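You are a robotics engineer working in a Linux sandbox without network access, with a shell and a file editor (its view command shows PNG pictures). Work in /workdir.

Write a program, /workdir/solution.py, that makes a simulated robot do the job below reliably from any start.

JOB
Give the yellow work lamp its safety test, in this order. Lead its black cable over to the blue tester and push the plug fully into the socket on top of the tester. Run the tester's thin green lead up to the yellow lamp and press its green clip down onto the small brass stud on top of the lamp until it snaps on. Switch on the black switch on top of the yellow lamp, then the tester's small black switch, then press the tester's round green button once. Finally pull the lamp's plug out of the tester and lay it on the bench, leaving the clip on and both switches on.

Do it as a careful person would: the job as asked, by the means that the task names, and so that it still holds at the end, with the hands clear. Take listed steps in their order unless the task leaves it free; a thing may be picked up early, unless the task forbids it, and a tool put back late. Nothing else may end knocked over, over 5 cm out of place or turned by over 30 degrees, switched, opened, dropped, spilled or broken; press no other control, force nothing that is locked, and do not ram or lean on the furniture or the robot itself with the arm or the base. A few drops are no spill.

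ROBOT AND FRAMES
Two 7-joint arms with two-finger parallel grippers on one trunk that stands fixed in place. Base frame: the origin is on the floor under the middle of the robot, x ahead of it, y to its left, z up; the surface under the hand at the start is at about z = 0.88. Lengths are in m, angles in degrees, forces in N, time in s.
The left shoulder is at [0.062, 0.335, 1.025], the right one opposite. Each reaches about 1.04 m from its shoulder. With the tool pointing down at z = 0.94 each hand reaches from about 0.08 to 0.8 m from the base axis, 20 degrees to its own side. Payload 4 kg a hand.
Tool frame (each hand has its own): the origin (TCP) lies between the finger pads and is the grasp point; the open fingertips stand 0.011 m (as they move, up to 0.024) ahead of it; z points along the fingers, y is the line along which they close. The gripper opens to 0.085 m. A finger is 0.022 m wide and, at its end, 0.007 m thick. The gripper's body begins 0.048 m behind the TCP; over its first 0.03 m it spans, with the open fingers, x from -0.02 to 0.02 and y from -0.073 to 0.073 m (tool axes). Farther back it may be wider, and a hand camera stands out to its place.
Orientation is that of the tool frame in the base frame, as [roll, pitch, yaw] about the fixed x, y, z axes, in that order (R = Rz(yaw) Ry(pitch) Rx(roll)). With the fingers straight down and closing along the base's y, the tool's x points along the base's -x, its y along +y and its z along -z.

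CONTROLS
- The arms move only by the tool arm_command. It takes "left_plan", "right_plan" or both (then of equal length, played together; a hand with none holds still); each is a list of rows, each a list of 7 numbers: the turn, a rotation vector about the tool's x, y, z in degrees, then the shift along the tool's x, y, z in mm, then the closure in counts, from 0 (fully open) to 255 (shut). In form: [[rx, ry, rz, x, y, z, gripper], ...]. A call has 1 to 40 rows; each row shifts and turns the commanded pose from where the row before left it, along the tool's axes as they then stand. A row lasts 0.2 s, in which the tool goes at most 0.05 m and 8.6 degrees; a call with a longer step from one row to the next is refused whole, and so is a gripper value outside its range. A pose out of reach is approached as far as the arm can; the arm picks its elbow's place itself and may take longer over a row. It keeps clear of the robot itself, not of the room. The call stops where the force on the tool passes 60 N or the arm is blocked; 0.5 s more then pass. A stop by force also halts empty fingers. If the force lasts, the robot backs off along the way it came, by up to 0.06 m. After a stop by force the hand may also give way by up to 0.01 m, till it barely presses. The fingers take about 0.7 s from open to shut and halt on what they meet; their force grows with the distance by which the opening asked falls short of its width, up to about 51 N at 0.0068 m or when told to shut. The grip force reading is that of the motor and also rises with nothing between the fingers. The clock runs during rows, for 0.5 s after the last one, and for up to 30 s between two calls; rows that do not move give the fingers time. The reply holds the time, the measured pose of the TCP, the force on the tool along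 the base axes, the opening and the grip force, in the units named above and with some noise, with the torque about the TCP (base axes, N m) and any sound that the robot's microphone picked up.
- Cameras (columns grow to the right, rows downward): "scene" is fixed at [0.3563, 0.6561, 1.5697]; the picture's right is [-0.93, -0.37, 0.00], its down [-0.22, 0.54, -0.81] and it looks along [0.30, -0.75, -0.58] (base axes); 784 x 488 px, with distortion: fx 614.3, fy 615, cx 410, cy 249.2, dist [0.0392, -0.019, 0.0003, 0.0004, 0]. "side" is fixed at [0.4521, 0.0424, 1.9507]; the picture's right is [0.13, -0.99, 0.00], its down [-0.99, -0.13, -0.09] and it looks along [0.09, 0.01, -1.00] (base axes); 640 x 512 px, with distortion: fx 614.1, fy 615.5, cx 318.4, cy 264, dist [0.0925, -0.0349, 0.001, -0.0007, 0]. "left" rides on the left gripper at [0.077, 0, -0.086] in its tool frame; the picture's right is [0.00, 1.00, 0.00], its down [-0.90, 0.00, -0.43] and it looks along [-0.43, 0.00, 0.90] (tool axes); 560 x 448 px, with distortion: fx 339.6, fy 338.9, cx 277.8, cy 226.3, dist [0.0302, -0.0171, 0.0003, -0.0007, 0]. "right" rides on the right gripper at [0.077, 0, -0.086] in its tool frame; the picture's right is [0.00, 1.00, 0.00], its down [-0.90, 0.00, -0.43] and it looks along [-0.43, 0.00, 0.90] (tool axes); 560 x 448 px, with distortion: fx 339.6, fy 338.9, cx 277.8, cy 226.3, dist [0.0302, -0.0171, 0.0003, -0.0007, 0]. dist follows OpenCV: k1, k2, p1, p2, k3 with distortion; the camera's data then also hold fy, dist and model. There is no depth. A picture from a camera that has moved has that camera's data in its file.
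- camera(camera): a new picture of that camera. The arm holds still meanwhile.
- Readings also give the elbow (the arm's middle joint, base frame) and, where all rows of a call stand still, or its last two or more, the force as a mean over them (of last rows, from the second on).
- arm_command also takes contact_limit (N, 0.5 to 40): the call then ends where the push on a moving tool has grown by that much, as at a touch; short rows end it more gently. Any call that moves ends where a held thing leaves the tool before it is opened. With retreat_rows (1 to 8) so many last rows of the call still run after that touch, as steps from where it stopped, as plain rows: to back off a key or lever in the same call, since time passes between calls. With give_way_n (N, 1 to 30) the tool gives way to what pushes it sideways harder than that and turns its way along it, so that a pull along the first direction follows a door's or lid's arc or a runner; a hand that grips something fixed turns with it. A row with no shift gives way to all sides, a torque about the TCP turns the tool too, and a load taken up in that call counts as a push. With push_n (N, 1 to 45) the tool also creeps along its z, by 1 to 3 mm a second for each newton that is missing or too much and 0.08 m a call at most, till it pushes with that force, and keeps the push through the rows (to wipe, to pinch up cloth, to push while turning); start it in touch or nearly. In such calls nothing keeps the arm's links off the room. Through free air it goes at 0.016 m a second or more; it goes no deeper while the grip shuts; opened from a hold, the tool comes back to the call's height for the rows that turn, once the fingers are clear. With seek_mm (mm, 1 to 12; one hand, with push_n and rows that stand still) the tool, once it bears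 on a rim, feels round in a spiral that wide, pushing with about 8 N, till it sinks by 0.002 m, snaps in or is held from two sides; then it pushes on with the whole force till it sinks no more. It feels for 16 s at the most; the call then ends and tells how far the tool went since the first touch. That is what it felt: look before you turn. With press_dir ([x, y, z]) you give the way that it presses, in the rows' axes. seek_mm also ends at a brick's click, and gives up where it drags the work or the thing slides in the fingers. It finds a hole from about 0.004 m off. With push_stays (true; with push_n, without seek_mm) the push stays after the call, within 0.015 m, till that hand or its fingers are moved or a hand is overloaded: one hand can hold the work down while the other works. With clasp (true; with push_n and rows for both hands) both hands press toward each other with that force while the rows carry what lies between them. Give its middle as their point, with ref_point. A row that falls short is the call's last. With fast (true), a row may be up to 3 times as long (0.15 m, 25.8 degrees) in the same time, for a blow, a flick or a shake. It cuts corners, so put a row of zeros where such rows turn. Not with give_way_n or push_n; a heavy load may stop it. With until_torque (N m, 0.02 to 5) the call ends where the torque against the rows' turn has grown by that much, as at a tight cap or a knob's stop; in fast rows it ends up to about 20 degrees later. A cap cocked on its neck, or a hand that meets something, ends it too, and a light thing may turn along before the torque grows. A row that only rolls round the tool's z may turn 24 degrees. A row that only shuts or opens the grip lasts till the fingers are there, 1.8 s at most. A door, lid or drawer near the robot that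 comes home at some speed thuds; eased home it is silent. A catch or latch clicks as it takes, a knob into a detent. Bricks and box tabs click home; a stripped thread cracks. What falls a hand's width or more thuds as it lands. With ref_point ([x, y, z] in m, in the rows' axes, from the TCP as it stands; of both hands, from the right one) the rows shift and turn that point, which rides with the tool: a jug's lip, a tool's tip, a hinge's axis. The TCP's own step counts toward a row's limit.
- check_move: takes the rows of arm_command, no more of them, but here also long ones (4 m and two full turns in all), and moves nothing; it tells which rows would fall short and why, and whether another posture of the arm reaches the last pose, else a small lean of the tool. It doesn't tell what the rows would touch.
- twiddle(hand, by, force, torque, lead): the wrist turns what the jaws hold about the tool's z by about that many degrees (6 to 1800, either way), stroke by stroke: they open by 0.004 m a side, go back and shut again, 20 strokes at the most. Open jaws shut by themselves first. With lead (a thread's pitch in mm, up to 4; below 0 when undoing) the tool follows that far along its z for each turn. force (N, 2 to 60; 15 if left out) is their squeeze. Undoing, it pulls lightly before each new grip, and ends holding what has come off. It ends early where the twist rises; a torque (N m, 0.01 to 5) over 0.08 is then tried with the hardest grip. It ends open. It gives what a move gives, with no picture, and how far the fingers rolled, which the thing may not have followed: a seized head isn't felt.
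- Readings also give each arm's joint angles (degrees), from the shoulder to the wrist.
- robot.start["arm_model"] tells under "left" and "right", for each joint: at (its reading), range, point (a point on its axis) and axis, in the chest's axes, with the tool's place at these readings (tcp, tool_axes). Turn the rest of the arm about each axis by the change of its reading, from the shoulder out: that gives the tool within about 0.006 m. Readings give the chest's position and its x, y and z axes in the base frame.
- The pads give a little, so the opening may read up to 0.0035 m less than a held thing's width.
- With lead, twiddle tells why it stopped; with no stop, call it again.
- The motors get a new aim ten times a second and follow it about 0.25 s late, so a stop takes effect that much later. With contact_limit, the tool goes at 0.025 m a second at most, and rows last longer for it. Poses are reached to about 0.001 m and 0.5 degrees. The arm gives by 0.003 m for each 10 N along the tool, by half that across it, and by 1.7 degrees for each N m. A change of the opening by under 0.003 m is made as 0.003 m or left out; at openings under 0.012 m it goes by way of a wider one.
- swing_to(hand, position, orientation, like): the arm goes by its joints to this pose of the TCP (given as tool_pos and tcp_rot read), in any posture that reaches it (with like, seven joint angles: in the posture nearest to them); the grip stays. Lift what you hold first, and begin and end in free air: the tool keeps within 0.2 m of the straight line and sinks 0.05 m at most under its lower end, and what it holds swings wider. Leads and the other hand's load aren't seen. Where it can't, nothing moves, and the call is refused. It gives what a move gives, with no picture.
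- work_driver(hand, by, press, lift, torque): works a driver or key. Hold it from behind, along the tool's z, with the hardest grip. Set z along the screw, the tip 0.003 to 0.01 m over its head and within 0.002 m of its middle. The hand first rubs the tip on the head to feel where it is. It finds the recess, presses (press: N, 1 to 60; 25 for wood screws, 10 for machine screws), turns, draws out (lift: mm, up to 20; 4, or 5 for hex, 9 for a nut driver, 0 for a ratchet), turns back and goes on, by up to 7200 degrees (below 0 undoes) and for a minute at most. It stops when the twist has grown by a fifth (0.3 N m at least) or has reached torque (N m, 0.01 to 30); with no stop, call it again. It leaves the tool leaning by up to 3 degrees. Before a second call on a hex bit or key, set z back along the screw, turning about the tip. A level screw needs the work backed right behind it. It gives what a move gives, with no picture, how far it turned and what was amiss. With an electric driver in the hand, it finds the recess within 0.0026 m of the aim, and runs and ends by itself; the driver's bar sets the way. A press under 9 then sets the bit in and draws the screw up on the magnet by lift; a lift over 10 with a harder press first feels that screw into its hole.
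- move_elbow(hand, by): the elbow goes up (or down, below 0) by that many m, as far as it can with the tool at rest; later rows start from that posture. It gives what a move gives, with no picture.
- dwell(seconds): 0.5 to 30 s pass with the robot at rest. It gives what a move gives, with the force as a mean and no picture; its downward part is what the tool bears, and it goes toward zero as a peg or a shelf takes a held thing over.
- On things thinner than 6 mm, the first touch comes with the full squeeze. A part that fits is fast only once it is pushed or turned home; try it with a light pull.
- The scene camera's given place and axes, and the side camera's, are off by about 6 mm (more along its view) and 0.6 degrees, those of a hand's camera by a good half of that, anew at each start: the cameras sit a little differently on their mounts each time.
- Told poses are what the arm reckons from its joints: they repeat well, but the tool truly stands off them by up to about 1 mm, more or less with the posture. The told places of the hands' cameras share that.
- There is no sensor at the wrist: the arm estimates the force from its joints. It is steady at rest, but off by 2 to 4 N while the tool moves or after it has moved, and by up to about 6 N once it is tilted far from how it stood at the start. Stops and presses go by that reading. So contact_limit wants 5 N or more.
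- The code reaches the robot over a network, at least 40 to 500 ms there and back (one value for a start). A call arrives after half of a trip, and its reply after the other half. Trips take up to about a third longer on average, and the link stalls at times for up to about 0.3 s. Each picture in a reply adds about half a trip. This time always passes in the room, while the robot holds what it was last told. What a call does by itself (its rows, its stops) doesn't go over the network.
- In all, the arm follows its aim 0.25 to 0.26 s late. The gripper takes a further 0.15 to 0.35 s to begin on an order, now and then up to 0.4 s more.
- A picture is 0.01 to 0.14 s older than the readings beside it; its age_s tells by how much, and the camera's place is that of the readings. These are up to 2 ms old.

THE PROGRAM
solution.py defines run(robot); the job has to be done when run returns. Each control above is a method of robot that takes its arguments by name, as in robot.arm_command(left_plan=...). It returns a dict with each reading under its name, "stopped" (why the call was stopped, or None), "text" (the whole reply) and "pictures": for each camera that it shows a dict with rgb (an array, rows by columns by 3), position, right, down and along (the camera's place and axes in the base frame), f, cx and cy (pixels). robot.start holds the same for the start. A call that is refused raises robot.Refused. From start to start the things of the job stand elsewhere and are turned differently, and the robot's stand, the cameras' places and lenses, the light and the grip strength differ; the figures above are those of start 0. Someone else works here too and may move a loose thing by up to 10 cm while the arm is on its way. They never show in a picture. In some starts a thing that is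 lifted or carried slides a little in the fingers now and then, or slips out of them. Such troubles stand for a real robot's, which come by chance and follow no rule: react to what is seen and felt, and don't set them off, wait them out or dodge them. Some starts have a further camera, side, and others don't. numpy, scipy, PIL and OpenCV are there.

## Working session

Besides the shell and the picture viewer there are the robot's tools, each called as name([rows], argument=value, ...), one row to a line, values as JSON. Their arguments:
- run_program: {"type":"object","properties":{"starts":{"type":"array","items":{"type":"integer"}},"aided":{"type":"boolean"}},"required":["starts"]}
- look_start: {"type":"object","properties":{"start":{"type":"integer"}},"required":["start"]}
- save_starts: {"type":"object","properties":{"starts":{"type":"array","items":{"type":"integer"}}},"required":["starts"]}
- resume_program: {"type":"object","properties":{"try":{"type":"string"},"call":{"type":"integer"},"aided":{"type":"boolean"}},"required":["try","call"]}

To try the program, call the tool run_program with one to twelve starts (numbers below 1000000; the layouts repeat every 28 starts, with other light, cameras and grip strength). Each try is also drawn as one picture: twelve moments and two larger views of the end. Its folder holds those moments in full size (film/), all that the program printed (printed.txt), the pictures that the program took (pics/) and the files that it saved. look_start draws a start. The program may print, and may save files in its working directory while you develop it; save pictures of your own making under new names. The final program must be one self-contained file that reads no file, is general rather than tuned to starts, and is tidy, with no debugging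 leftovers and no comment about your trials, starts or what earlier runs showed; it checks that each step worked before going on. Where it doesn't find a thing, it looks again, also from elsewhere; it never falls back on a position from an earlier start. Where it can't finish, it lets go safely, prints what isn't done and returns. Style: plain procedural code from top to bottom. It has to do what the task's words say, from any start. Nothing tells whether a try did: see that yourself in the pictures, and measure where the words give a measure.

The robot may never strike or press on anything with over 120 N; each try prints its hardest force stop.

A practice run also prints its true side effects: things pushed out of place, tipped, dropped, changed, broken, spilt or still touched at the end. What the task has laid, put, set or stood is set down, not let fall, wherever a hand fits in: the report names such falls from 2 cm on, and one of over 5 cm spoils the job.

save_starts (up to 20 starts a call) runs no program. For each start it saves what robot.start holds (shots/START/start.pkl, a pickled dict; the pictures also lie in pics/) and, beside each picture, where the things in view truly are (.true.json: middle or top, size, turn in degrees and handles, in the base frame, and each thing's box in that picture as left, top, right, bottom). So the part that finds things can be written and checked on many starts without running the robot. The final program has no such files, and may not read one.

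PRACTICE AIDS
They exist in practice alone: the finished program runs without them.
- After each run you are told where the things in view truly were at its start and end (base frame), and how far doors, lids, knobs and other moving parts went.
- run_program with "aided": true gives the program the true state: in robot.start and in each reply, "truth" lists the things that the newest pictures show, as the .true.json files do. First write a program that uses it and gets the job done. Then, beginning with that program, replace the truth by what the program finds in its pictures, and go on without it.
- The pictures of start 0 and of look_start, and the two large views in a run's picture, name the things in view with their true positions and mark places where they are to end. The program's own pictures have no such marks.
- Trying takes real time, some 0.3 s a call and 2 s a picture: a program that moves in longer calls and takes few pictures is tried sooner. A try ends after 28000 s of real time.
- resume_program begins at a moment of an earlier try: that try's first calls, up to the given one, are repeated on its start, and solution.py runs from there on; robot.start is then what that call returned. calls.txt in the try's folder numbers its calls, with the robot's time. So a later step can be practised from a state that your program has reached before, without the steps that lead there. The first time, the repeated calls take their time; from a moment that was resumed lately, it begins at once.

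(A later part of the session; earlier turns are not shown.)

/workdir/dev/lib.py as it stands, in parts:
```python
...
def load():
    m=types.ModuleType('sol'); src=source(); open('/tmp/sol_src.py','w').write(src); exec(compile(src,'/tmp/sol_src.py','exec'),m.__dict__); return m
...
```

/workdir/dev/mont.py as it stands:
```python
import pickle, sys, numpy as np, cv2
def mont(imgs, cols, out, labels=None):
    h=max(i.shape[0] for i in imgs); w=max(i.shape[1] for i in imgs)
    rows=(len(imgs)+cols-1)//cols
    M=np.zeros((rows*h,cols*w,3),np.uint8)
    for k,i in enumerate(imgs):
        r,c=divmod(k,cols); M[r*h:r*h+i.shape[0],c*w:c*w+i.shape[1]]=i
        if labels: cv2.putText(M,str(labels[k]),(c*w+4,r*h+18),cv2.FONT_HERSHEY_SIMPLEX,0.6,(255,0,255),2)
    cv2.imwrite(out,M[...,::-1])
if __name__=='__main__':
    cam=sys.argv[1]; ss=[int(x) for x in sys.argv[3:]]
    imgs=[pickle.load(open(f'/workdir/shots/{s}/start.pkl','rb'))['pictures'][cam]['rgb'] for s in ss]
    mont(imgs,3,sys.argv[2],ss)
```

```bash
cd /workdir; cut -c1-260 runs/011_start17/printed.txt
```

```text
   8.1  #1 swing L 0  [420.1, 360.0, 1269.9] [180.0, -35.1, -0.1] q [-9, -16, 0, 89, -6, 73, 10] F [-1.8, -0.7, 0.6] w 0.0852 
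   9.7  #2 arm_c R 4  [373.3, -335.6, 1199.6] [179.9, 0.1, 180.0] q [-112, -16, -82, 76, -17, 106, -154] F [1.7, -0.3, -4.9] w 0.0852 
  18.8  #3 swing R 0  [420.4, -360.1, 1269.9] [-179.7, -35.0, 0.0] q [-8, -16, 2, 88, -5, 73, 9] F [0.6, 1.3, -3.1] w 0.0852 
  18.8  survey 0.000
  18.8    #4 pic scene
  18.8    #5 pic side
  23.0    #6 arm_c LR 12  [449.8, 229.8, 1189.6] [-179.8, -14.8, 80.1] q [3, 18, -34, 64, 24, 107, -111] F [-0.7, -2.6, 2.2] w 0.0852 
  23.0    #7 pic left
  23.0    #8 pic right
  26.9    #9 arm_c LR 12  [450.3, 200.2, 1210.7] [-179.9, -9.8, 0.4] q [-16, 12, -50, 67, 15, 96, -30] F [-0.9, 0.9, -0.6] w 0.0852 
  26.9    #10 pic left
  26.9    #11 pic right
  29.8    #12 arm_c LR 6  [500.8, 190.6, 1250.2] [179.8, -34.6, -29.6] q [-38, -1, -46, 80, -14, 69, 23] F [-3.1, -2.9, 2.0] w 0.0852 
  29.8    #13 pic left
  29.8    #14 pic right
  32.5    #15 arm_c LR 5  [449.6, 250.0, 1270.9] [179.9, -51.6, -9.7] q [-45, -27, -26, 102, -38, 57, 34] F [0.1, -1.3, 1.3] w 0.0852 
  32.5    #16 pic left
  32.5    #17 pic right
  34.8    #18 arm_c LR 4  [419.8, 360.0, 1270.4] [179.9, -34.9, 0.3] q [-53, -18, -24, 88, -23, 77, 26] F [-2.0, -2.1, 0.1] w 0.0852 
  34.8    find_lamp (v4,v5,v7..10)
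  34.8      likely_places (v4,v5,v7..10) yellow (1.045) -> ([[560.0, 235.0, 1045.0] [0.0, 0.0, 10.0]])
  34.8      fit (v7,v8,v10..8) [[560.0, 235.0, 880.0] [0.0, 0.0, 10.0]] (25,16,12..7) -> ([[552.0, 231.7, 880.1] [0.0, 0.0, 7.2]],0.891)
  34.8      stud_contrast (v7,v8,v10..8) [[552.0, 231.7, 880.1] [0.0, 0.0, 7.2]] -> 0.020110548
  34.8      stud_contrast (v7,v8,v10..8) [[552.0, 231.7, 880.1] [-0.0, -0.0, -172.8]] -> 1.1250712
  34.8    find_lamp -> True
  34.8    likely_places (v4,v5,v7..10) red (1.045) -> ([[605.0, 425.0, 1045.0] [0.0, 0.0, 90.0]])
  34.8  survey -> None cpu 2.4
  34.8  find_tester
  34.8    likely_places (v4,v5,v7..10) blue (0.940) -> ([[550.0, -125.0, 940.0] [0.0, 0.0, 90.0]])
  34.8    fit (v7,v8,v10..8) [[550.0, -193.5, 880.0] [0.0, 0.0, 0.0]] -> ([[549.6, -200.2, 880.0] [-0.1, -0.0, 0.1]],0.617)
  34.8  find_tester -> True
Done: find the tester and the lamp
  34.8  find_loose plug
  34.8    likely_places (v4,v5,v7..10) black [0.898, 0.912, 0.96] -> ([[805.0, 85.0, 912.0] [0.0, 0.0, 0.0]],[[625.0, 370.0, 912.0] [0.0, 0.0, 0.0]],[[565.0, 370.0, 912.0] [0.0, 0.0, 0.0]]..4)
  39.7    #19 swing R 0  [420.3, -360.1, 1270.3] [-180.0, -35.1, 0.0] q [-8, -16, 1, 89, -5, 73, 9] F [1.6, 0.5, -3.1] w 0.0852 
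  44.6    #20 arm_c L 16  [746.1, 86.8, 995.1] [-179.7, -30.1, 0.2] q [7, 48, -42, 61, 54, 60, -51] F [-2.3, -1.7, -1.0] w 0.0852 
  46.4    #21 move_ L 0  [745.8, 86.8, 995.3] [-179.8, -30.1, 0.2] q [15, 43, -20, 62, 35, 53, -43] F [-1.7, -1.3, -0.2] w 0.0852 
  46.4    travel left [[746.2, 85.0, 995.8] [180.0, -30.0, 0.0]] None -> True
  46.4    #22 pic left plug [0.797, 0.086, 0.902] y80.0 t1 lamp [0.553, 0.233, 0.967] y-173.0 t0 clip [0.47, 0.12, 0.897] y-90.0 t0
  51.1    #23 arm_c L 7  [705.7, 86.3, 936.9] [179.9, -69.8, 0.3] q [79, 80, 86, 111, 34, -33, -108] F [-0.3, -0.7, 1.9] w 0.0852 
  54.6    #24 move_ L 0  [706.0, 86.5, 937.2] [179.9, -69.9, 0.4] q [70, 58, 56, 111, -13, -27, -40] F [-0.3, 1.7, -0.2] w 0.0852 
  54.6    travel left [[706.1, 85.0, 938.4] [180.0, -70.0, 0.0]] None -> True
  54.6    #25 pic left plug [0.797, 0.086, 0.902] y80.0 t1 lamp [0.553, 0.233, 0.967] y-173.0 t0 clip [0.47, 0.12, 0.897] y-90.0 t0
  54.6    likely_places (v22,v25) black [0.898, 0.912, 0.96] -> ([[805.0, 85.0, 898.0] [0.0, 0.0, 0.0]],[[860.0, 95.0, 898.0] [0.0, 0.0, 0.0]])
  54.6    pose_in (v22,v25) plug [0.805, 0.085, 0.898] -> ([[796.3, 85.1, 910.9] [-1.5, -1.0, 80.4]],0.860)
  54.6  find_loose -> True cpu 1.2
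  54.6  take_hold plug (([[549.9, -195.8, 992.0] [-0.0, 0.1, 90.1]],0),([[549.9, -195.8, 992.0] [0.0, -0.1, -89.9]],4))
  54.6    plan_carry plug (([[549.9, -195.8, 992.0] [-0.0, 0.1, 90.1]],0),([[549.9, -195.8, 992.0] [0.0, -0.1, -89.9]],4)) -> ((left,[[0.0, 7.8, 13.5] [-180.0, -30.0, -90.0]]),(left,[[0.0, 10.8, 12.9] [-180.0, -40.0, -90.0]]),(right,[[0.0, 10.8, 12.9] [-180.0,
  57.9    #26 arm_c L 7  [759.2, 91.9, 970.3] [-179.1, -31.5, -10.0] q [24, 42, 5, 67, 5, 40, -15] F [-0.5, -1.0, 0.2] w 0.0624 
  57.9    travel left [[759.6, 90.2, 971.1] [-178.8, -31.5, -10.2]] -> True
  57.9    #27 pic left plug [0.797, 0.086, 0.902] y80.0 t1 lamp [0.553, 0.233, 0.967] y-173.0 t0 clip [0.47, 0.12, 0.897] y-90.0 t0
  57.9    fit (v27) [[796.3, 85.1, 910.9] [-1.5, -1.0, 80.4]] (14,8,5..5) -> ([[796.4, 85.7, 911.1] [-1.4, -0.9, 80.2]],0.918)
  62.4    #28 arm_c L 13 {'contact_limit': 12} [788.1, 88.3, 923.4] [-179.1, -31.5, -10.0] q [23, 49, 5, 63, 5, 38, -14] F [-3.5, 0.2, 0.3] w 0.0624 
  64.5    #29 arm_c L 1  [788.0, 88.3, 923.4] [-179.1, -31.6, -10.0] q [23, 49, 5, 63, 5, 38, -14] F [-3.5, 0.1, 0.0] w 0.036 
  64.5  take_hold -> left
  64.5  insert_plug left
  66.2    #30 arm_c L 5  [788.4, 88.6, 963.9] [-179.1, -31.5, -9.9] q [23, 47, 4, 59, 5, 43, -14] F [-2.5, -1.1, -1.4] w 0.036 
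  66.2    best_goal left plug (([[549.9, -195.8, 992.0] [-0.0, 0.1, 90.1]],0),([[549.9, -195.8, 992.0] [0.0, -0.1, -89.9]],4)) -> [[549.9, -195.8, 992.0] [-0.0, 0.1, 90.1]]
  66.2    lead_round_lamp left [[549.9, -195.8, 992.0] [-0.0, 0.1, 90.1]]
  66.2    lead_round_lamp -> True
  71.2    #31 arm_c L 19  [542.8, -194.4, 1044.9] [179.7, -29.7, 0.2] q [64, 46, 17, 44, 12, 72, -56] F [-2.2, -0.8, 1.4] w 0.036 
  71.2    travel left [[542.1, -195.8, 1045.5] [179.9, -30.0, 0.1]] [[-0.002, 0.0, 0.019, 0.028]] -> True
  74.7    #32 arm_c R 11  [485.6, -306.7, 1082.2] [-179.1, -70.0, 59.4] q [89, -44, 102, 118, -38, 45, 110] F [1.6, -0.1, -3.5] w 0.0852 
  77.6    #33 move_ R 0  [485.2, -306.7, 1083.4] [-179.4, -69.9, 59.5] q [120, -22, 159, 117, -64, 77, 135] F [2.8, -0.7, -3.2] w 0.0852 
  77.6    travel right [[485.7, -306.7, 1083.4] [180.0, -70.0, 60.0]] None -> True
  77.6    #34 pic right plug [0.552, -0.194, 1.024] y90.0 t1 lamp [0.553, 0.233, 0.967] y-173.0 t0
  77.6    #35 pic left plug [0.552, -0.194, 1.024] y90.0 t1 lamp [0.553, 0.233, 0.967] y-173.0 t0
  77.6    fit (v35,v34) [[550.8, -194.2, 1031.5] [0.2, 0.3, 90.1]] -> ([[551.2, -194.8, 1032.6] [-1.2, 0.5, 89.6]],0.511)
  79.8    #36 arm_c L 3  [542.8, -193.3, 1025.1] [-179.9, -28.6, 0.8] q [64, 48, 17, 46, 11, 72, -56] F [-1.2, -0.8, 1.1] w 0.036 
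  80.9    #37 arm_c L 2  [542.4, -195.4, 1026.0] [-179.9, -28.5, 0.3] q [63, 48, 17, 45, 11, 72, -56] F [-1.9, -0.7, 0.7] w 0.036 
  80.9    push_plug_home left
  84.2      #38 arm_c L 14 {'contact_limit': 8} [542.4, -195.2, 1012.9] [-179.8, -28.9, 0.1] q [64, 48, 17, 48, 12, 69, -57] F [-0.5, -0.8, 1.3] w 0.036 ["stopped in row 12 (left hand): the force on the tool changed by as much as was asked; the commanded pose 
  86.3      #39 arm_c L 7 {'push_n': 25} [541.8, -195.0, 1005.8] [179.7, -29.4, 0.5] q [64, 47, 17, 50, 12, 67, -58] F [-6.3, 3.3, 21.4] w 0.036 
  88.5      #40 arm_c L 7 {'push_n': 45} [541.5, -195.3, 1001.0] [179.6, -29.9, 0.5] q [65, 47, 17, 51, 12, 65, -59] F [-11.2, 8.2, 43.2] w 0.036 ['heard: snap']
  90.2      #41 arm_c L 5 {'push_n': 2} [541.9, -195.5, 1001.1] [-180.0, -29.2, 0.2] q [64, 48, 17, 50, 12, 66, -58] F [-3.8, 0.3, 4.3] w 0.036 
  92.0      #42 arm_c L 1  [541.9, -195.5, 1001.0] [-180.0, -29.4, 0.2] q [64, 48, 17, 50, 12, 66, -58] F [-1.9, -0.5, 1.3] w 0.0536 
  94.0      #43 arm_c L 6  [520.9, -195.7, 1052.4] [-179.7, -28.7, 0.0] q [65, 45, 17, 45, 12, 75, -57] F [-0.7, 0.0, 0.5] w 0.0536 
  94.0    push_plug_home -> True
  94.0  insert_plug -> True cpu 0.8
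  94.0  #44 pic left plug [0.55, -0.195, 0.98] y90.0 t1 lamp [0.553, 0.233, 0.967] y-173.0 t0
  94.0  #45 pic right plug [0.55, -0.195, 0.98] y90.0 t1 lamp [0.553, 0.233, 0.967] y-173.0 t0
  94.0  fit (v44,v45) [[549.9, -196.2, 988.5] [-0.6, 0.3, 89.7]] (16,10,6..5) -> ([[549.9, -196.2, 989.3] [0.1, 1.3, 89.9]],0.516)
  94.0  plug_is_home -> True
Done: plug the lamp into the tester
  94.0  find_loose clip
  94.0    likely_places (v4,v5,v7..10) green [0.898, 0.912, 0.96] -> ([[471.7, 117.3, 898.0] [0.0, 0.0, 0.0]],[[523.0, -91.7, 960.0] [0.0, 0.0, 0.0]],[[508.3, 25.7, 898.0] [0.0, 0.0, 0.0]]..4)
  98.2    #46 arm_c R 11  [420.4, -360.7, 1270.3] [180.0, -34.8, 0.2] q [87, 29, 149, 89, -46, 95, 51] F [2.8, -1.7, -3.0] w 0.0852 
 100.8    #47 move_ R 0  [420.4, -360.7, 1270.0] [179.9, -34.8, 0.2] q [136, 18, 165, 89, -21, 78, 28] F [3.2, -0.7, -1.9] w 0.0852 
 100.8    travel right [[420.0, -360.0, 1270.0] [180.0, -35.0, 0.0]] -> True
 109.0    #48 swing R 0  [420.3, -360.2, 1269.8] [179.9, -35.1, 0.2] q [-6, -16, 2, 89, -4, 72, 9] F [-1.0, -0.8, -1.7] w 0.0852 
 112.3    #49 arm_c L 10  [426.2, 117.2, 991.2] [179.9, -19.8, 0.5] q [54, 9, 18, 112, 13, 45, -46] F [-1.8, -2.0, -0.8] w 0.0852 
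 112.3    travel left [[428.3, 117.3, 990.8] [180.0, -20.0, 0.0]] None -> True
 112.3    #50 pic left plug [0.55, -0.195, 0.98] y90.0 t1 lamp [0.553, 0.233, 0.967] y-173.0 t0 clip [0.47, 0.12, 0.897] y-90.0 t0
 116.0    #51 arm_c L 10  [404.7, 51.1, 941.7] [-179.5, -60.1, 44.8] q [94, 47, 36, 96, 33, 69, -127] F [-0.7, -0.6, 2.3] w 0.0852 
 117.7    #52 move_ L 0  [404.8, 51.1, 941.9] [-179.5, -60.0, 44.8] q [81, 44, 16, 96, 44, 77, -137] F [0.4, -0.2, 1.5] w 0.0852 
 117.7    travel left [[406.0, 51.7, 941.2] [180.0, -60.0, 45.0]] None -> True
 117.7    #53 pic left plug [0.55, -0.195, 0.98] y90.0 t1 lamp [0.553, 0.233, 0.967] y-173.0 t0 clip [0.47, 0.12, 0.897] y-90.0 t0
 117.7    likely_places (v50,v53) green [0.898, 0.912, 0.96] -> ([[471.7, 121.0, 898.0] [0.0, 0.0, 0.0]],[[504.7, 11.0, 898.0] [0.0, 0.0, 0.0]])
 117.7    pose_in (v50,v53) clip [0.472, 0.121, 0.898] -> ([[469.7, 119.0, 896.0] [2.2, 0.1, -90.0]],0.865)
 117.7  find_loose -> True cpu 1.8
 117.7  take_hold clip (([[512.3, 226.7, 1071.1] [0.0, 0.0, 90.0]],2.873),([[512.3, 226.7, 1071.1] [0.0, 0.0, 110.0]],3.286),([[512.3, 226.7, 1071.1] [0.0, 0.0, 130.0]],3.780)..18)
 117.7    plan_carry clip (([[512.3, 226.7, 1071.1] [0.0, 0.0, 90.0]],2.873),([[512.3, 226.7, 1071.1] [0.0, 0.0, 110.0]],3.286),([[512.3, 226.7, 1071.1] [0.0, 0.0, 130.0]],3.780)..18) -> ((left,[[-1.2, -2.1, 19.7] [180.0, -10.0, 60.0]]),(left,[[0.0, 0.0, 18.2]
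 123.2    #54 arm_c L 13  [454.4, 124.8, 969.7] [-178.7, -11.5, -29.8] q [6, 18, -28, 104, 14, 49, -11] F [-2.7, -0.8, 0.7] w 0.0424 
 123.2    travel left [[456.5, 124.9, 969.5] [-178.8, -11.9, -30.2]] -> True
 123.2    #55 pic left plug [0.55, -0.195, 0.98] y90.0 t1 lamp [0.553, 0.233, 0.967] y-173.0 t0 clip [0.47, 0.12, 0.897] y-90.0 t0
 123.2    fit (v55) [[469.7, 119.0, 896.0] [2.2, 0.1, -90.0]] (14,8,5..5) -> ([[469.5, 119.8, 896.0] [1.6, -0.2, -90.0]],0.684)
 126.8    #56 arm_c L 12 {'contact_limit': 12} [464.9, 121.4, 915.8] [-179.0, -11.3, -29.7] q [8, 23, -26, 108, 17, 41, -14] F [-0.7, -1.1, 0.6] w 0.0424 
 128.3    #57 arm_c L 1  [464.8, 120.8, 916.6] [-179.3, -11.2, -29.6] q [8, 24, -26, 107, 17, 41, -13] F [-0.4, -1.7, 0.7] w 0.0228 
 128.3  take_hold -> left cpu 0.9
 128.3  snap_clip left
 130.1    #58 arm_c L 5  [464.6, 121.2, 955.8] [-179.3, -11.2, -29.6] q [6, 20, -28, 103, 14, 48, -10] F [-2.0, -1.0, -0.7] w 0.0228 
 130.1    check_lamp left arr(2, 4)
 133.4      #59 arm_c L 11  [512.5, 253.5, 1164.2] [180.0, -19.7, -29.7] q [-10, 7, -16, 81, -6, 74, 25] F [-1.9, -1.1, -1.3] w 0.0228 
 133.4      travel left [[514.4, 253.4, 1163.9] [180.0, -20.0, -30.0]] arr(2, 4) -> True
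 133.4      #60 pic left plug [0.55, -0.195, 0.98] y90.0 t1 lamp [0.553, 0.233, 0.967] y-173.0 t0 clip [0.519, 0.249, 1.147] y-91.0 t8
 133.4      fit (v60) [[552.0, 231.7, 880.1] [-0.0, -0.0, -172.8]] -> ([[551.8, 232.5, 880.1] [-0.0, -0.0, -172.8]],0.822)
 133.4    check_lamp -> v60
 133.4    best_goal left clip (([[512.1, 227.5, 1071.1] [0.0, 0.0, 90.0]],2.871),([[512.1, 227.5, 1071.1] [0.0, 0.0, 110.0]],3.285),([[512.1, 227.5, 1071.1] [0.0, 0.0, 130.0]],3.778)..18) -> [[512.1, 227.5, 1071.1] [0.0, 0.0, -50.0]]
 136.7    #61 arm_c L 9  [507.6, 227.1, 1111.0] [-179.9, -9.7, 10.4] q [4, 14, -15, 79, 9, 78, -30] F [-1.4, -1.3, 1.5] w 0.0228 
 136.7    travel left [[509.7, 227.1, 1110.8] [180.0, -10.0, 10.0]] arr(2, 4) -> True
 136.7    #62 pic left plug [0.55, -0.195, 0.98] y90.0 t1 lamp [0.553, 0.233, 0.967] y-173.0 t0 clip [0.512, 0.228, 1.092] y-51.0 t2
 136.7    fit (v62) [[509.9, 227.6, 1091.3] [-0.2, 0.2, -49.6]] -> ([[509.7, 227.1, 1090.2] [0.4, -0.1, -48.7]],0.797)
 138.3    #63 arm_c L 2  [508.3, 227.8, 1100.2] [-180.0, -9.3, 9.4] q [4, 15, -15, 81, 8, 77, -29] F [-1.9, -2.1, 1.8] w 0.0228 
 139.5    #64 arm_c L 2  [509.7, 227.8, 1099.2] [179.9, -9.0, 9.0] q [4, 15, -15, 80, 8, 77, -29] F [-2.2, -0.9, -0.1] w 0.0228 
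 140.6    #65 arm_c L 2  [510.1, 226.7, 1100.4] [179.9, -9.1, 9.0] q [4, 15, -15, 80, 8, 77, -29] F [-2.1, -1.5, 0.1] w 0.0228 
 141.8    #66 arm_c L 2  [510.5, 228.0, 1100.3] [-179.9, -9.6, 9.0] q [4, 15, -15, 81, 8, 77, -29] F [-2.1, -1.4, 0.0] w 0.0228 
 144.2    #67 arm_c L 12 {'contact_limit': 6} [510.0, 227.5, 1091.5] [-179.9, -9.6, 9.0] q [4, 15, -15, 82, 9, 75, -29] F [-2.2, -1.5, 2.0] w 0.0228 ["stopped in row 8 (left hand): the force on the tool changed by as much as was asked; the commanded pose now l
 146.4    #68 arm_c L 7 {'push_n': 18} [509.4, 227.4, 1089.8] [180.0, -10.2, 9.0] q [4, 14, -15, 83, 9, 74, -29] F [-6.6, -0.8, 18.1] w 0.0228 ['heard: snap']
 148.2    #69 arm_c L 5 {'push_n': 2} [509.6, 227.5, 1089.8] [-180.0, -9.5, 8.9] q [4, 15, -15, 82, 8, 75, -29] F [-3.9, -2.6, 0.7] w 0.0228 
 149.7    #70 arm_c L 1  [510.7, 228.2, 1090.8] [-180.0, -9.5, 9.4] q [4, 15, -15, 82, 8, 75, -29] F [-2.1, -2.2, 1.0] w 0.038 
 151.7    #71 arm_c L 6  [503.4, 226.9, 1150.3] [-180.0, -9.5, 9.4] q [5, 14, -15, 73, 8, 86, -28] F [-1.1, -0.7, 0.9] w 0.038 
 151.7  snap_clip -> True cpu 0.8
 151.7  #72 pic left plug [0.55, -0.195, 0.98] y90.0 t1 lamp [0.553, 0.233, 0.967] y-173.0 t0 clip [0.514, 0.228, 1.071] y-52.0 t0
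 151.7  fit (v72) [[512.1, 227.5, 1071.1] [0.0, 0.0, -50.0]] (12,8,5..5) -> ([[512.2, 227.3, 1071.0] [0.7, -0.1, -51.8]],0.795)
 151.7  clip_is_on v72 -> True
Done: snap the clip onto the stud
 151.7  switch_on lamp
 151.7    turn_lever left lamp arr(6, 4, 4)
 155.0      #73 arm_c L 7  [547.5, 271.3, 1117.9] [150.0, -0.2, 7.4] q [-22, 24, -17, 72, -23, 85, 1] F [-3.0, -1.5, -0.2] w 0.022 
 155.0      travel left [[547.0, 270.1, 1116.8] [150.0, 0.0, 7.2]] -> True
 155.0      #74 pic left plug [0.55, -0.195, 0.98] y90.0 t1 lamp [0.553, 0.233, 0.967] y-173.0 t0 clip [0.514, 0.228, 1.071] y-52.0 t0
 155.0      fit (v74) [[551.8, 232.5, 880.1] [-0.0, -0.0, -172.8]] -> ([[552.1, 232.7, 880.0] [0.0, 0.0, -172.9]],0.789)
 158.0      #75 arm_c L 9 {'contact_limit': 8} [550.5, 251.3, 1083.1] [150.1, -0.2, 7.3] q [-20, 25, -17, 77, -23, 78, 2] F [-1.0, 0.6, -1.3] w 0.022 
 159.6      #76 arm_c L 1  [550.6, 251.4, 1083.3] [150.1, -0.2, 7.3] q [-20, 25, -17, 77, -23, 78, 2] F [-0.9, 0.7, -0.7] w 0.008 
 162.9      #77 arm_c L 13  [554.5, 223.8, 1087.2] [-164.8, 0.1, 7.4] q [17, 32, -7, 57, 17, 99, -29] F [-0.5, -3.6, 1.8] w 0.008 
 164.3      #78 arm_c L 1  [554.5, 224.5, 1086.8] [-164.8, 0.1, 7.4] q [16, 32, -7, 57, 17, 98, -29] F [-1.5, -1.6, -0.3] w 0.0224 ['heard: click']
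 165.8      #79 arm_c L 4  [555.8, 214.4, 1125.2] [-164.8, 0.0, 7.4] q [18, 34, -7, 48, 18, 106, -28] F [-1.3, -1.1, -0.8] w 0.0224 
 165.8      #80 pic left plug [0.55, -0.195, 0.98] y90.0 t1 lamp [0.553, 0.233, 0.967] y-173.0 t0 clip [0.514, 0.228, 1.071] y-52.0 t0
 165.8      fit (v80) [[552.1, 232.7, 1051.0] [30.0, 0.0, -172.9]] (4,2) -> ([[552.1, 232.7, 1051.0] [30.0, 0.0, -172.9]],0.000)
 165.8      fit (v80) [[552.1, 232.7, 1051.0] [-30.0, 0.0, -172.9]] (4,2) -> ([[552.5, 232.4, 1050.8] [-29.9, 0.0, -172.8]],0.977)
 165.8      switch_is_on v80 [[552.1, 232.7, 1051.0] [0.0, 0.0, -172.9]] -> True
 165.8    turn_lever -> True
 165.8  switch_on -> True cpu 0.9
Done: switch the lamp on
 165.8  switch_on tester
 169.7    #81 arm_c L 9  [420.4, 359.9, 1270.5] [-179.8, -34.9, 0.0] q [-7, -16, 2, 88, -4, 73, 8] F [-1.2, 0.1, 0.1] w 0.0224 
 169.7    travel left [[420.0, 360.0, 1270.0] [180.0, -35.0, 0.0]] -> True
 169.7    turn_lever right tester arr(6, 4, 4)
 173.7      #82 arm_c R 13  [483.7, -35.5, 1003.3] [-179.9, -30.2, 0.0] q [20, 22, -38, 102, 49, 52, -82] F [2.1, 1.0, -1.2] w 0.0224 
 175.1      #83 move_ R 0  [483.5, -35.9, 1003.5] [-180.0, -30.2, 0.0] q [26, 20, -28, 102, 45, 49, -78] F [2.9, 1.0, -2.3] w 0.0224 
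 175.1      travel right [[483.7, -35.9, 1003.1] [179.9, -30.0, 0.1]] -> True
 177.9      #84 arm_c R 10 {'contact_limit': 8} [503.1, -36.0, 969.3] [-179.9, -30.2, 0.0] q [27, 24, -25, 103, 49, 45, -81] F [1.0, 1.1, -3.1] w 0.0224 
 179.5      #85 arm_c R 1  [503.2, -35.6, 969.5] [-179.9, -30.2, 0.0] q [27, 24, -25, 103, 49, 45, -81] F [1.3, 2.3, -2.2] w 0.012 
 182.9      #86 arm_c R 13  [527.9, -35.4, 973.2] [-179.9, 14.8, 0.2] q [16, 51, -35, 49, 17, 97, -42] F [3.2, 3.7, -4.0] w 0.012 
 184.2      #87 arm_c R 1  [528.5, -36.4, 972.1] [-179.9, 14.8, 0.2] q [16, 51, -35, 49, 17, 97, -41] F [1.7, 0.9, -4.5] w 0.0216 ['heard: click']
 185.8      #88 arm_c R 4  [537.8, -36.3, 1011.3] [-179.9, 14.8, 0.2] q [18, 52, -34, 39, 17, 105, -40] F [1.4, -0.6, -1.6] w 0.0216 
 185.8      #89 pic right plug [0.55, -0.195, 0.98] y90.0 t1 lamp [0.553, 0.233, 0.967] y-173.0 t0 clip [0.514, 0.228, 1.071] y-52.0 t0
 185.8      fit (v89) [[519.7, -35.9, 940.8] [30.0, -0.1, -89.9]] (4,2) -> ([[520.1, -35.7, 940.7] [29.9, -0.1, -89.9]],0.000)
 185.8      fit (v89) [[519.7, -35.9, 940.8] [-30.0, -0.1, -89.9]] (4,2) -> ([[520.5, -35.5, 940.2] [-30.7, -0.2, -90.0]],0.728)
 185.8      switch_is_on v89 [[519.7, -35.9, 940.8] [0.0, -0.1, -89.9]] -> True
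 185.8    turn_lever -> True cpu 0.6
 185.8  switch_on -> True cpu 1.4
Done: switch the tester on
 185.8  press_button
 188.5    #90 arm_c R 6  [519.5, -90.7, 992.7] [-180.0, -0.2, -0.1] q [8, 35, -36, 74, 20, 77, -43] F [0.9, -0.4, -2.5] w 0.0 
 190.0    #91 move_ R 0  [519.5, -90.6, 992.4] [-180.0, -0.1, -0.1] q [15, 33, -22, 74, 12, 75, -37] F [3.0, -0.2, -0.9] w 0.0 
 190.0    travel right [[519.8, -90.9, 991.9] [180.0, 0.0, 0.0]] -> True
 193.2    #92 arm_c R 15 {'contact_limit': 10} [519.5, -90.8, 968.2] [-180.0, -0.2, -0.1] q [15, 34, -21, 77, 12, 71, -37] F [-0.5, 1.2, 1.0] w 0.0 ['heard: click', "stopped in row 12 (right hand): the force on the tool changed by as much as was asked; the com
 195.0    #93 arm_c R 5  [519.7, -90.9, 1037.4] [-180.0, -0.2, -0.1] q [16, 31, -21, 68, 11, 82, -36] F [1.3, 1.6, -2.5] w 0.0 
 195.0    #94 pic right plug [0.55, -0.195, 0.98] y90.0 t1 lamp [0.553, 0.233, 0.967] y-173.0 t0 clip [0.514, 0.228, 1.071] y-52.0 t0
 195.0  press_button -> True
Done: press the test button
 195.0  unplug
 195.0    take_hold plug (([[449.5, 94.0, 910.6] [0.0, 0.0, 0.0]],3.792),([[449.5, 94.0, 910.6] [0.0, 0.0, 45.0]],3.089),([[449.5, 94.0, 910.6] [0.0, 0.0, 90.0]],2.667)..80)
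 195.0      plan_carry plug (([[449.5, 94.0, 910.6] [0.0, 0.0, 0.0]],3.792),([[449.5, 94.0, 910.6] [0.0, 0.0, 45.0]],3.089),([[449.5, 94.0, 910.6] [0.0, 0.0, 90.0]],2.667)..80) -> ((right,[[0.0, 4.9, 13.4] [180.0, -20.0, -90.0]]),(left,[[0.0, 7.8, 13.5] [-180.
 198.3      #95 arm_c R 6  [526.3, -194.7, 1053.5] [178.8, -19.7, 0.5] q [6, 13, -19, 94, 16, 56, -30] F [2.5, 2.1, -3.9] w 0.062 
 198.3      travel right [[526.4, -194.7, 1054.4] [178.7, -19.9, 0.3]] -> True
 198.3      #96 pic right plug [0.55, -0.195, 0.98] y90.0 t1 lamp [0.553, 0.233, 0.967] y-173.0 t0 clip [0.514, 0.228, 1.071] y-52.0 t0
 198.3      fit (v96) [[549.9, -196.2, 989.3] [0.1, 1.3, 89.9]] (14,8,5..5) -> ([[550.8, -195.7, 989.1] [0.2, 1.2, 90.0]],0.632)
 202.3      #97 arm_c R 14 {'contact_limit': 12} [546.5, -195.7, 1001.5] [178.8, -19.7, 0.5] q [7, 18, -17, 98, 18, 48, -32] F [1.4, 1.7, -1.2] w 0.062 
 204.3      #98 arm_c R 1  [546.1, -195.1, 1001.8] [178.9, -19.8, 0.5] q [7, 18, -17, 98, 18, 48, -32] F [0.7, 2.9, -2.0] w 0.036 
 204.3    take_hold -> right cpu 0.8
 207.5    #99 arm_c R 12  [547.3, -195.8, 1060.8] [178.8, -19.7, 0.5] q [6, 15, -18, 90, 15, 58, -29] F [1.3, 1.5, -3.1] w 0.036 ['heard: pop']
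 207.5    #100 pic right plug [0.551, -0.196, 1.039] y90.0 t1 lamp [0.553, 0.233, 0.967] y-173.0 t0 clip [0.514, 0.228, 1.071] y-52.0 t0
 207.5    fit (v100) [[552.1, -196.1, 1047.4] [0.3, 1.1, 90.1]] -> ([[551.6, -196.2, 1047.4] [-0.2, 1.2, 90.1]],0.806)
 207.5    lay_down right plug
 207.5      best_goal right plug (([[449.5, 94.0, 910.6] [0.0, 0.0, 0.0]],3.792),([[449.5, 94.0, 910.6] [0.0, 0.0, 45.0]],3.089),([[449.5, 94.0, 910.6] [0.0, 0.0, 90.0]],2.667)..80) -> [[749.7, -25.7, 910.9] [0.0, 0.0, 135.0]]
 212.4      #101 arm_c R 16  [747.6, -28.7, 943.1] [-179.8, -19.6, 45.2] q [11, 58, -30, 41, 19, 67, 16] F [1.2, -0.1, -3.3] w 0.036 
 212.4      travel right [[746.6, -28.6, 944.3] [-179.9, -19.5, 45.0]] [[-0.002, 0.0, 0.018, 0.028]] -> True
 215.2      #102 arm_c R 15 {'contact_limit': 6} [747.8, -28.4, 924.5] [-179.9, -19.9, 45.1] q [11, 58, -29, 44, 19, 64, 16] F [2.0, -0.5, -1.8] w 0.036 ["stopped in row 10 (right hand): the force on the tool changed by as much as was asked; the commanded pose
 216.7      #103 arm_c R 1  [747.9, -28.3, 924.5] [-179.7, -19.4, 45.0] q [11, 58, -29, 42, 19, 65, 16] F [1.5, 0.3, -2.8] w 0.062 
 218.7      #104 arm_c R 6  [737.6, -39.3, 982.0] [-179.7, -19.4, 45.0] q [11, 54, -30, 40, 18, 71, 17] F [2.2, 0.2, -3.2] w 0.062 
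 218.7    lay_down -> True
 218.7  unplug -> True cpu 1.3
Done: unplug the lamp and lay the plug on the bench
 223.2  #105 arm_c R 16  [421.8, -358.5, 1273.4] [179.7, -34.7, 0.2] q [-28, -16, -12, 87, -12, 75, 16] F [1.5, 0.0, -3.7] w 0.062 
 223.2  travel right [[420.0, -360.0, 1270.0] [180.0, -35.0, 0.0]] -> True
 225.1  #106 swing R 0  [420.1, -360.2, 1270.2] [179.9, -35.1, 0.1] q [-8, -16, 1, 89, -5, 73, 9] F [1.3, 1.0, -1.6] w 0.062 
```

View /workdir/runs/011_start17/film.png

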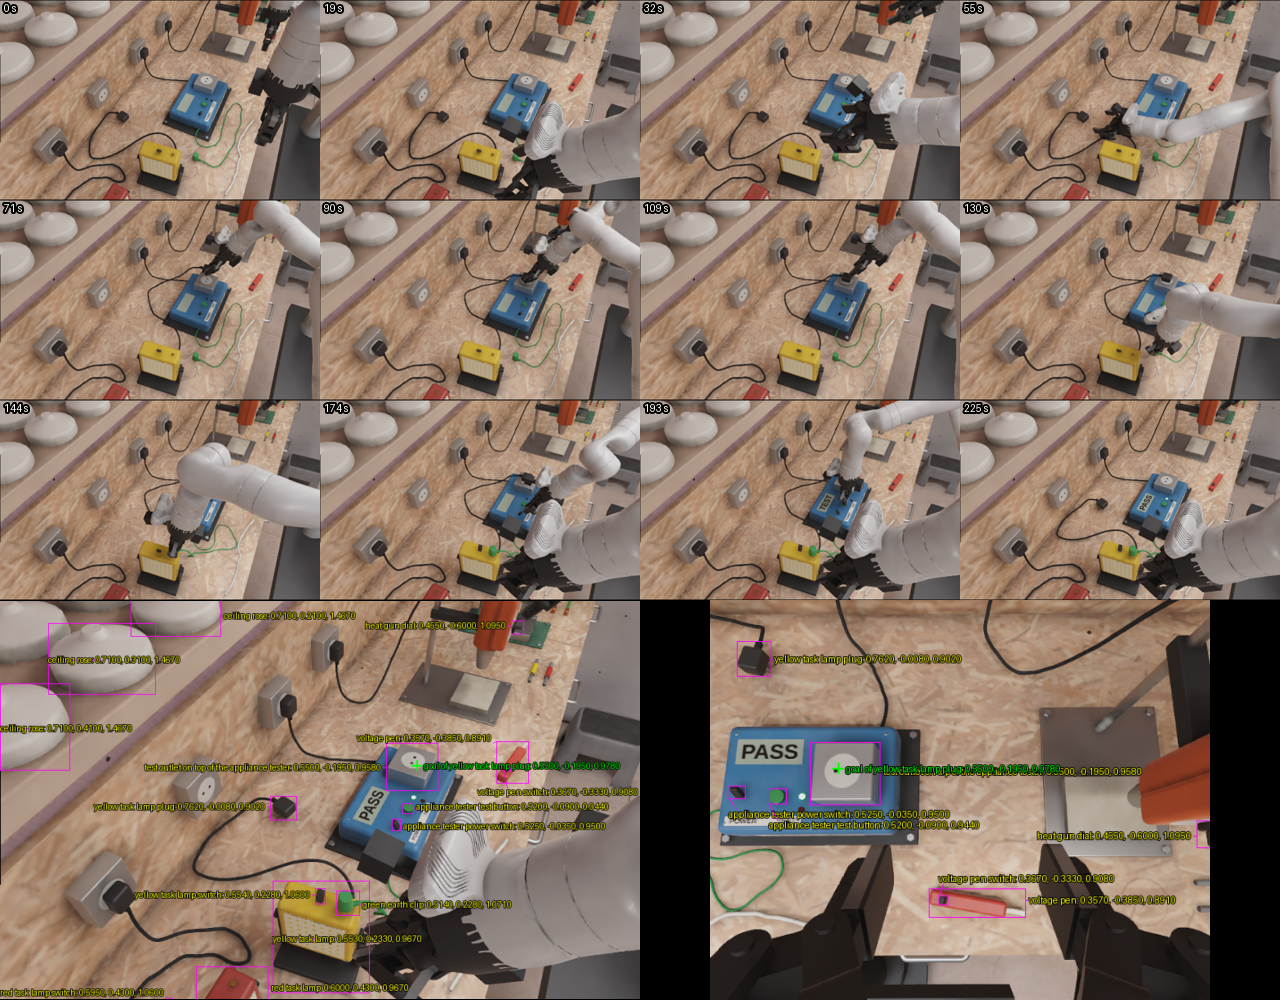

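```bash
cd /workdir; grep -l "snap" runs/*/printed.txt; grep -h -B1 -A1 "snap'\|heard: snap\|pop" runs/00[5-9]*/printed.txt runs/010*/printed.txt | cut -c1-250 | head -30; python3 dev/pm.py runs/011_start17 /tmp/a.png 'pics/089*' 'pics/094*' 'pics/096*' 'pics/100*' 'pics/025*' 'pics/034*' 'pics/035*' 'pics/044*' 'pics/045*'; ls runs/011_start17 runs/011_start17/film; cat dev/pm.py
```

```text
runs/009_start0/printed.txt
runs/011_start17/printed.txt
    yellow task lamp {'centre': [0.613, 0.248, 0.967], 'yaw': 11.0, 'tilt': 0}
push 20 left t 45.8 [0.6497 0.255  1.0893] [180.0, -21.5, 0.3] q [-7, 26, -27, 71, 19, 65, -20] F [-2.6, 2.7, 18.7] T [-0.15, 0.16, 0.15] w 0.0231 ['heard: snap']
rce: [-0.68, -0.91, 0.29]
--
chest axes: [[1.0, 0.0, 0.0006], [0.0, 1.0, 0.0001], [-0.0006, -0.0001, 1.0]]
heard: snap
    green earth clip {'centre': [0.652, 0.255, 1.071], 'yaw': -90.0, 'tilt': 0}
runs/011_start17:
calls.txt
film
film.png
pics
printed.txt
solution.py
views.pkl

runs/011_start17/film:
00_0s.png
01_19s.png
02_32s.png
03_55s.png
04_71s.png
05_90s.png
06_109s.png
07_130s.png
08_144s.png
09_174s.png
10_193s.png
11_225s.png
import sys,glob,cv2,os
sys.path.insert(0,'/workdir/dev')
from mont import mont
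d=sys.argv[1]; pats=sys.argv[3:] or ['*']
fs=sorted(set(f for p in pats for f in glob.glob(f'{d}/pics/{p}.png')))
cols=3 if len(fs)>4 else 2
if len(fs)>9: cols=4
mont([cv2.imread(f)[...,::-1] for f in fs],cols,sys.argv[2],[os.path.basename(f) for f in fs])Traceback (most recent call last):
  File "/workdir/dev/pm.py", line 8, in <module>
    mont([cv2.imread(f)[...,::-1] for f in fs],cols,sys.argv[2],[os.path.basename(f) for f in fs])
    ~~~~^^^^^^^^^^^^^^^^^^^^^^^^^^^^^^^^^^^^^^^^^^^^^^^^^^^^^^^^^^^^^^^^^^^^^^^^^^^^^^^^^^^^^^^^^^
  File "/workdir/dev/mont.py", line 3, in mont
    h=max(i.shape[0] for i in imgs); w=max(i.shape[1] for i in imgs)
ValueError: max() iterable argument is empty
```

```bash
cd /workdir; python3 dev/pm.py runs/011_start17 /tmp/a.png '089*' '094*' '096*' '100*' '025*' '034*' '035*' '044*' '045*'; for f in runs/00[5-8]*/printed.txt runs/010*/printed.txt; do echo $f; grep -n "push\|plug" $f | cut -c1-200 | tail -12; done
```

```text
runs/005_start17/printed.txt
8:   truth {'name': 'yellow task lamp plug', 'centre': [0.797, 0.087, 0.903], 'yaw': 80.0, 'tilt': 1, 'foot_top_z': [0.88, 0.925]}
10:   truth {'name': 'yellow task lamp plug', 'centre': [0.797, 0.085, 0.953], 'yaw': 80.0, 'tilt': 1, 'foot_top_z': [0.93, 0.976]}
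12:   truth {'name': 'yellow task lamp plug', 'centre': [0.566, -0.057, 1.076], 'yaw': 45.0, 'tilt': 1, 'foot_top_z': [1.053, 1.099]}
15:   truth {'name': 'yellow task lamp plug', 'centre': [0.566, -0.057, 1.076], 'yaw': 45.0, 'tilt': 1, 'foot_top_z': [1.053, 1.099]}
18:   truth {'name': 'yellow task lamp plug', 'centre': [0.566, -0.057, 1.076], 'yaw': 45.0, 'tilt': 1, 'foot_top_z': [1.053, 1.099]}
22:   truth {'name': 'yellow task lamp plug', 'centre': [0.566, -0.057, 1.076], 'yaw': 45.0, 'tilt': 1, 'foot_top_z': [1.053, 1.099]}
25:   truth {'name': 'yellow task lamp plug', 'centre': [0.55, -0.195, 1.04], 'yaw': 90.0, 'tilt': 1, 'foot_top_z': [1.017, 1.062]}
27:   truth {'name': 'yellow task lamp plug', 'centre': [0.551, -0.194, 1.005], 'yaw': 90.0, 'tilt': 1, 'foot_top_z': [0.982, 1.028]}
44:   truth {'name': 'yellow task lamp plug', 'centre': [0.55, -0.195, 0.983], 'yaw': 90.0, 'tilt': 1, 'foot_top_z': [0.96, 1.006]}
59:   truth {'name': 'yellow task lamp plug', 'centre': [0.55, -0.195, 1.013], 'yaw': 90.0, 'tilt': 0, 'foot_top_z': [0.99, 1.035]}
runs/006_start17/printed.txt
9:   truth {'name': 'yellow task lamp plug', 'centre': [0.55, -0.195, 0.983], 'yaw': 90.0, 'tilt': 1, 'foot_top_z': [0.96, 1.006]}
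15:   truth {'name': 'yellow task lamp plug', 'centre': [0.55, -0.195, 0.983], 'yaw': 90.0, 'tilt': 1, 'foot_top_z': [0.96, 1.006]}
18:   truth {'name': 'yellow task lamp plug', 'centre': [0.55, -0.195, 0.983], 'yaw': 90.0, 'tilt': 1, 'foot_top_z': [0.96, 1.006]}
20:   truth {'name': 'yellow task lamp plug', 'centre': [0.55, -0.195, 0.983], 'yaw': 90.0, 'tilt': 2, 'foot_top_z': [0.96, 1.006]}
22:   truth {'name': 'yellow task lamp plug', 'centre': [0.55, -0.195, 0.983], 'yaw': 90.0, 'tilt': 1, 'foot_top_z': [0.96, 1.006]}
runs/007_start17/printed.txt
39:push t 124.8 [ 0.5354 -0.1951  1.0138] [179.7, -37.1, 0.0] F [-4.6, 0.0, 25.4] T [0.38, -0.08, 0.22] w 0.036 []
40:   truth {'name': 'yellow task lamp plug', 'centre': [0.547, -0.195, 0.991], 'yaw': 90.0, 'tilt': 8, 'foot_top_z': [0.966, 1.016]}
42:   truth {'name': 'yellow task lamp plug', 'centre': [0.549, -0.194, 0.99], 'yaw': 90.0, 'tilt': 4, 'foot_top_z': [0.966, 1.015]}
46:push t 151.3 [ 0.5324 -0.195   1.0137] [179.5, -43.6, -0.2] F [-1.3, 1.6, 23.6] T [0.15, -0.14, -0.14] w 0.036 []
47:   truth {'name': 'yellow task lamp plug', 'centre': [0.546, -0.195, 0.993], 'yaw': 90.0, 'tilt': 12, 'foot_top_z': [0.967, 1.019]}
49:   truth {'name': 'yellow task lamp plug', 'centre': [0.548, -0.194, 0.992], 'yaw': 90.0, 'tilt': 6, 'foot_top_z': [0.966, 1.017]}
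53:push t 167.4 [ 0.5414 -0.1935  1.0195] [179.7, -31.4, -7.5] F [-2.4, 1.3, 24.0] T [-0.08, -0.36, 0.07] w 0.036 []
54:   truth {'name': 'yellow task lamp plug', 'centre': [0.55, -0.194, 0.996], 'yaw': 82.0, 'tilt': 0, 'foot_top_z': [0.974, 1.019]}
56:   truth {'name': 'yellow task lamp plug', 'centre': [0.55, -0.2, 0.998], 'yaw': 78.0, 'tilt': 2, 'foot_top_z': [0.974, 1.021]}
60:push t 193.6 [ 0.5407 -0.1925  1.0204] [179.0, -30.9, -14.5] F [-5.1, 2.3, 24.8] T [-0.22, 0.21, -0.13] w 0.036 []
61:   truth {'name': 'yellow task lamp plug', 'centre': [0.548, -0.195, 0.997], 'yaw': 75.0, 'tilt': 1, 'foot_top_z': [0.974, 1.02]}
63:   truth {'name': 'yellow task lamp plug', 'centre': [0.546, -0.189, 0.998], 'yaw': 75.0, 'tilt': 2, 'foot_top_z': [0.974, 1.021]}
runs/008_start0/printed.txt
15:plug True left t 78.1 [0.8231 0.1157 0.9756] [-179.7, -40.3, -45.3] q [1, 51, -14, 55, -18, 43, 48] F [2.2, 1.6, -0.6] T [-0.3, 0.14, -0.19] w 0.0853 []
16:plug True left t 82.2 [0.811  0.0352 0.972 ] [-179.7, -40.1, 29.7] q [41, 68, 47, 21, -9, 74, -58] F [1.8, 1.5, -1.5] T [-0.01, 0.11, 0.06] w 0.0853 []
17:plug True left t 85.2 [0.8137 0.0698 0.9848] [179.9, -30.2, -0.1] q [32, 55, 29, 41, -16, 59, -16] F [1.1, 1.5, -1.2] T [-0.06, 0.01, -0.13] w 0.0853 []
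18:plug True left t 91.2 [0.7847 0.0697 0.9456] [-179.7, -60.0, -0.4] q [39, 46, 16, 89, -67, -19, 42] F [2.5, -0.1, -1.9] T [0.1, -0.17, 0.11] w 0.0853 []
30:plug True right t 137.2 [0.7952 0.0904 0.961 ] [-179.6, -49.9, -15.4] q [49, 67, 24, 30, 23, 59, -67] F [-1.3, -1.4, 0.3] T [0.21, -0.01, 0.22] w 0.0853 []
31:plug True right t 142.5 [0.8221 0.0213 0.9737] [-179.6, -40.1, 44.6] q [13, 57, -18, 44, -4, 44, 29] F [-1.2, -0.8, 0.7] T [-0.01, -0.26, 0.08] w 0.0853 []
32:plug True right t 145.4 [0.8025 0.0694 0.9743] [-179.8, -39.9, -0.1] q [44, 60, 30, 37, -4, 52, -35] F [-0.2, -1.3, 0.6] T [0.11, -0.15, 0.11] w 0.0853 []
33:plug True right t 151.0 [0.7849 0.0698 0.9465] [-179.3, -59.6, -0.7] q [50, 55, 20, 68, 64, 25, -98] F [-2.0, -0.2, 0.3] T [-0.07, -0.21, 0.03] w 0.0853 []
runs/010_start0/printed.txt
```

View /tmp/a.png

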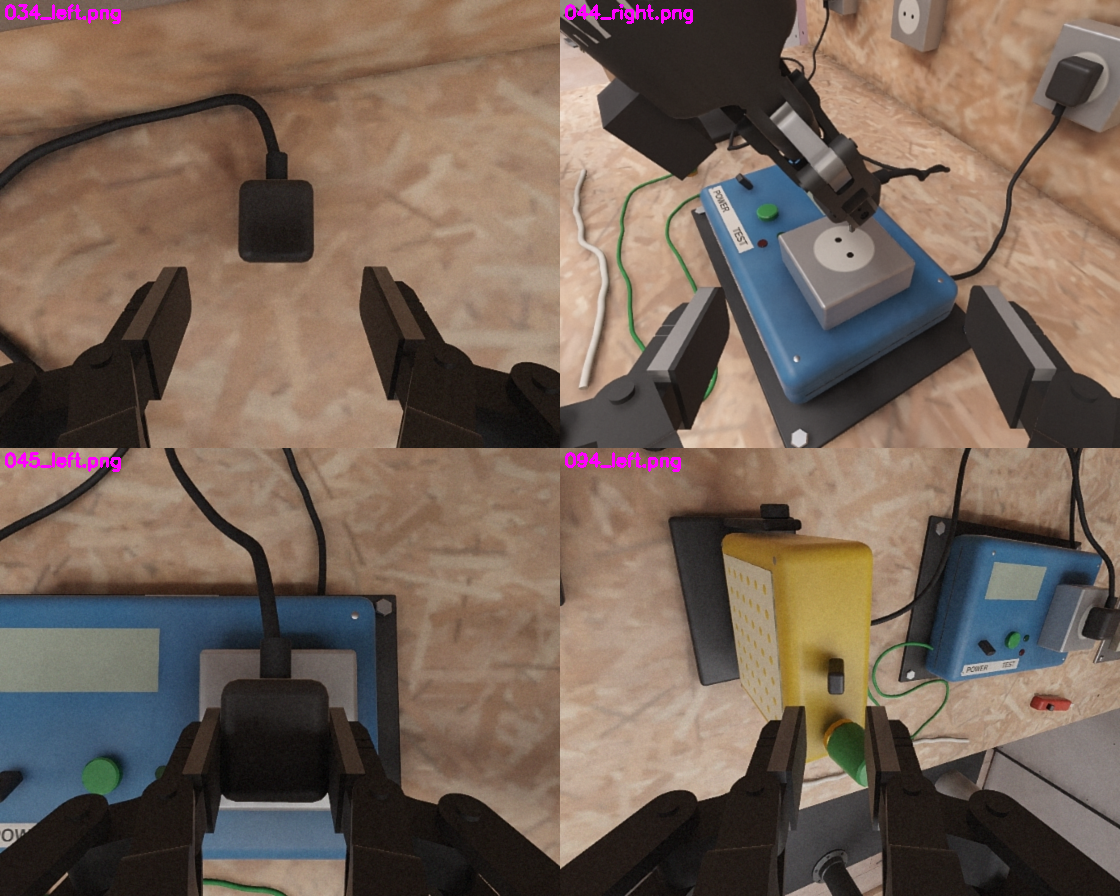

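```bash
cd /workdir; ls runs/011_start17/pics | grep png | tr '\n' ' '; head -40 runs/011_start17/calls.txt | cut -c1-150; tail -5 runs/011_start17/calls.txt | cut -c1-150
```

```text
000_left.png 000_right.png 000_scene.png 000_side.png 006_scene.png 007_side.png 009_left.png 010_right.png 013_left.png 014_right.png 016_left.png 017_right.png 020_left.png 021_right.png 028_left.png 032_left.png 034_left.png 044_right.png 045_left.png 056_left.png 057_right.png 064_left.png 068_left.png 071_left.png 077_left.png 079_left.png 091_left.png 094_left.png 101_left.png 112_right.png 118_right.png 120_right.png 125_right.png 1 8.1 s swing_to
2 9.7 s arm_command
3 18.8 s swing_to
4 19.1 s camera
5 19.5 s camera
6 23.0 s arm_command
7 23.2 s camera
8 23.6 s camera
9 26.9 s arm_command
10 27.2 s camera
11 27.6 s camera
12 29.8 s arm_command
13 30.0 s camera
14 30.4 s camera
15 32.5 s arm_command
16 32.7 s camera
17 33.1 s camera
18 34.8 s arm_command
19 39.7 s swing_to
20 44.6 s arm_command
21 46.4 s move_elbow
22 46.7 s camera
23 51.1 s arm_command
24 54.6 s move_elbow
25 54.9 s camera
26 57.9 s arm_command
27 58.2 s camera
28 62.4 s arm_command
29 64.5 s arm_command
30 66.2 s arm_command
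31 71.2 s arm_command
32 74.7 s arm_command
33 77.6 s move_elbow
34 77.8 s camera
35 78.2 s camera
36 79.8 s arm_command
37 80.9 s arm_command
38 84.2 s arm_command
39 86.3 s arm_command
40 88.5 s arm_command
102 215.2 s arm_command
103 216.7 s arm_command
104 218.7 s arm_command
105 223.2 s arm_command
106 225.1 s swing_to
```

```bash
cd /workdir; cat > dev/rv.py <<'EOF'
"""python3 dev/rv.py RUN out.png id id ...   (ids = #numbers of the trace)"""
import sys,glob,cv2,os,pickle
sys.path.insert(0,'/workdir/dev')
from mont import mont
def rundir(r):
    return r if os.path.isdir(str(r)) else glob.glob(f'/workdir/runs/{int(r):03d}_*')[0]
def load_run(r):
    d=rundir(r); D=pickle.load(open(f'{d}/views.pkl','rb'))
    fs=[f for f in sorted(glob.glob(f'{d}/pics/*.png')) if not os.path.basename(f).startswith('000')]
    fs=fs[len(fs)-len(D['views']):]
    V={}
    for v,f in zip(D['views'],fs):
        assert v['camera'] in f,(v['id'],f)
        v['file']=f; V[v['id']]=v
    return V,D['known']
def rgb(v):
    if 'rgb' not in v: v['rgb']=cv2.imread(v['file'])[...,::-1].copy()
    return v
if __name__=='__main__':
    V,_=load_run(sys.argv[1]); ids=[int(a) for a in sys.argv[3:]] or list(V)
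    cols=2 if len(ids)<=4 else 3 if len(ids)<=9 else 4
    mont([rgb(V[i])['rgb'] for i in ids],cols,sys.argv[2],[f"{i} {V[i]['camera']}" for i in ids])
EOF
python3 dev/rv.py 11 /tmp/a.png 89 94 96 100 25 44
```

```text
(no output)
```

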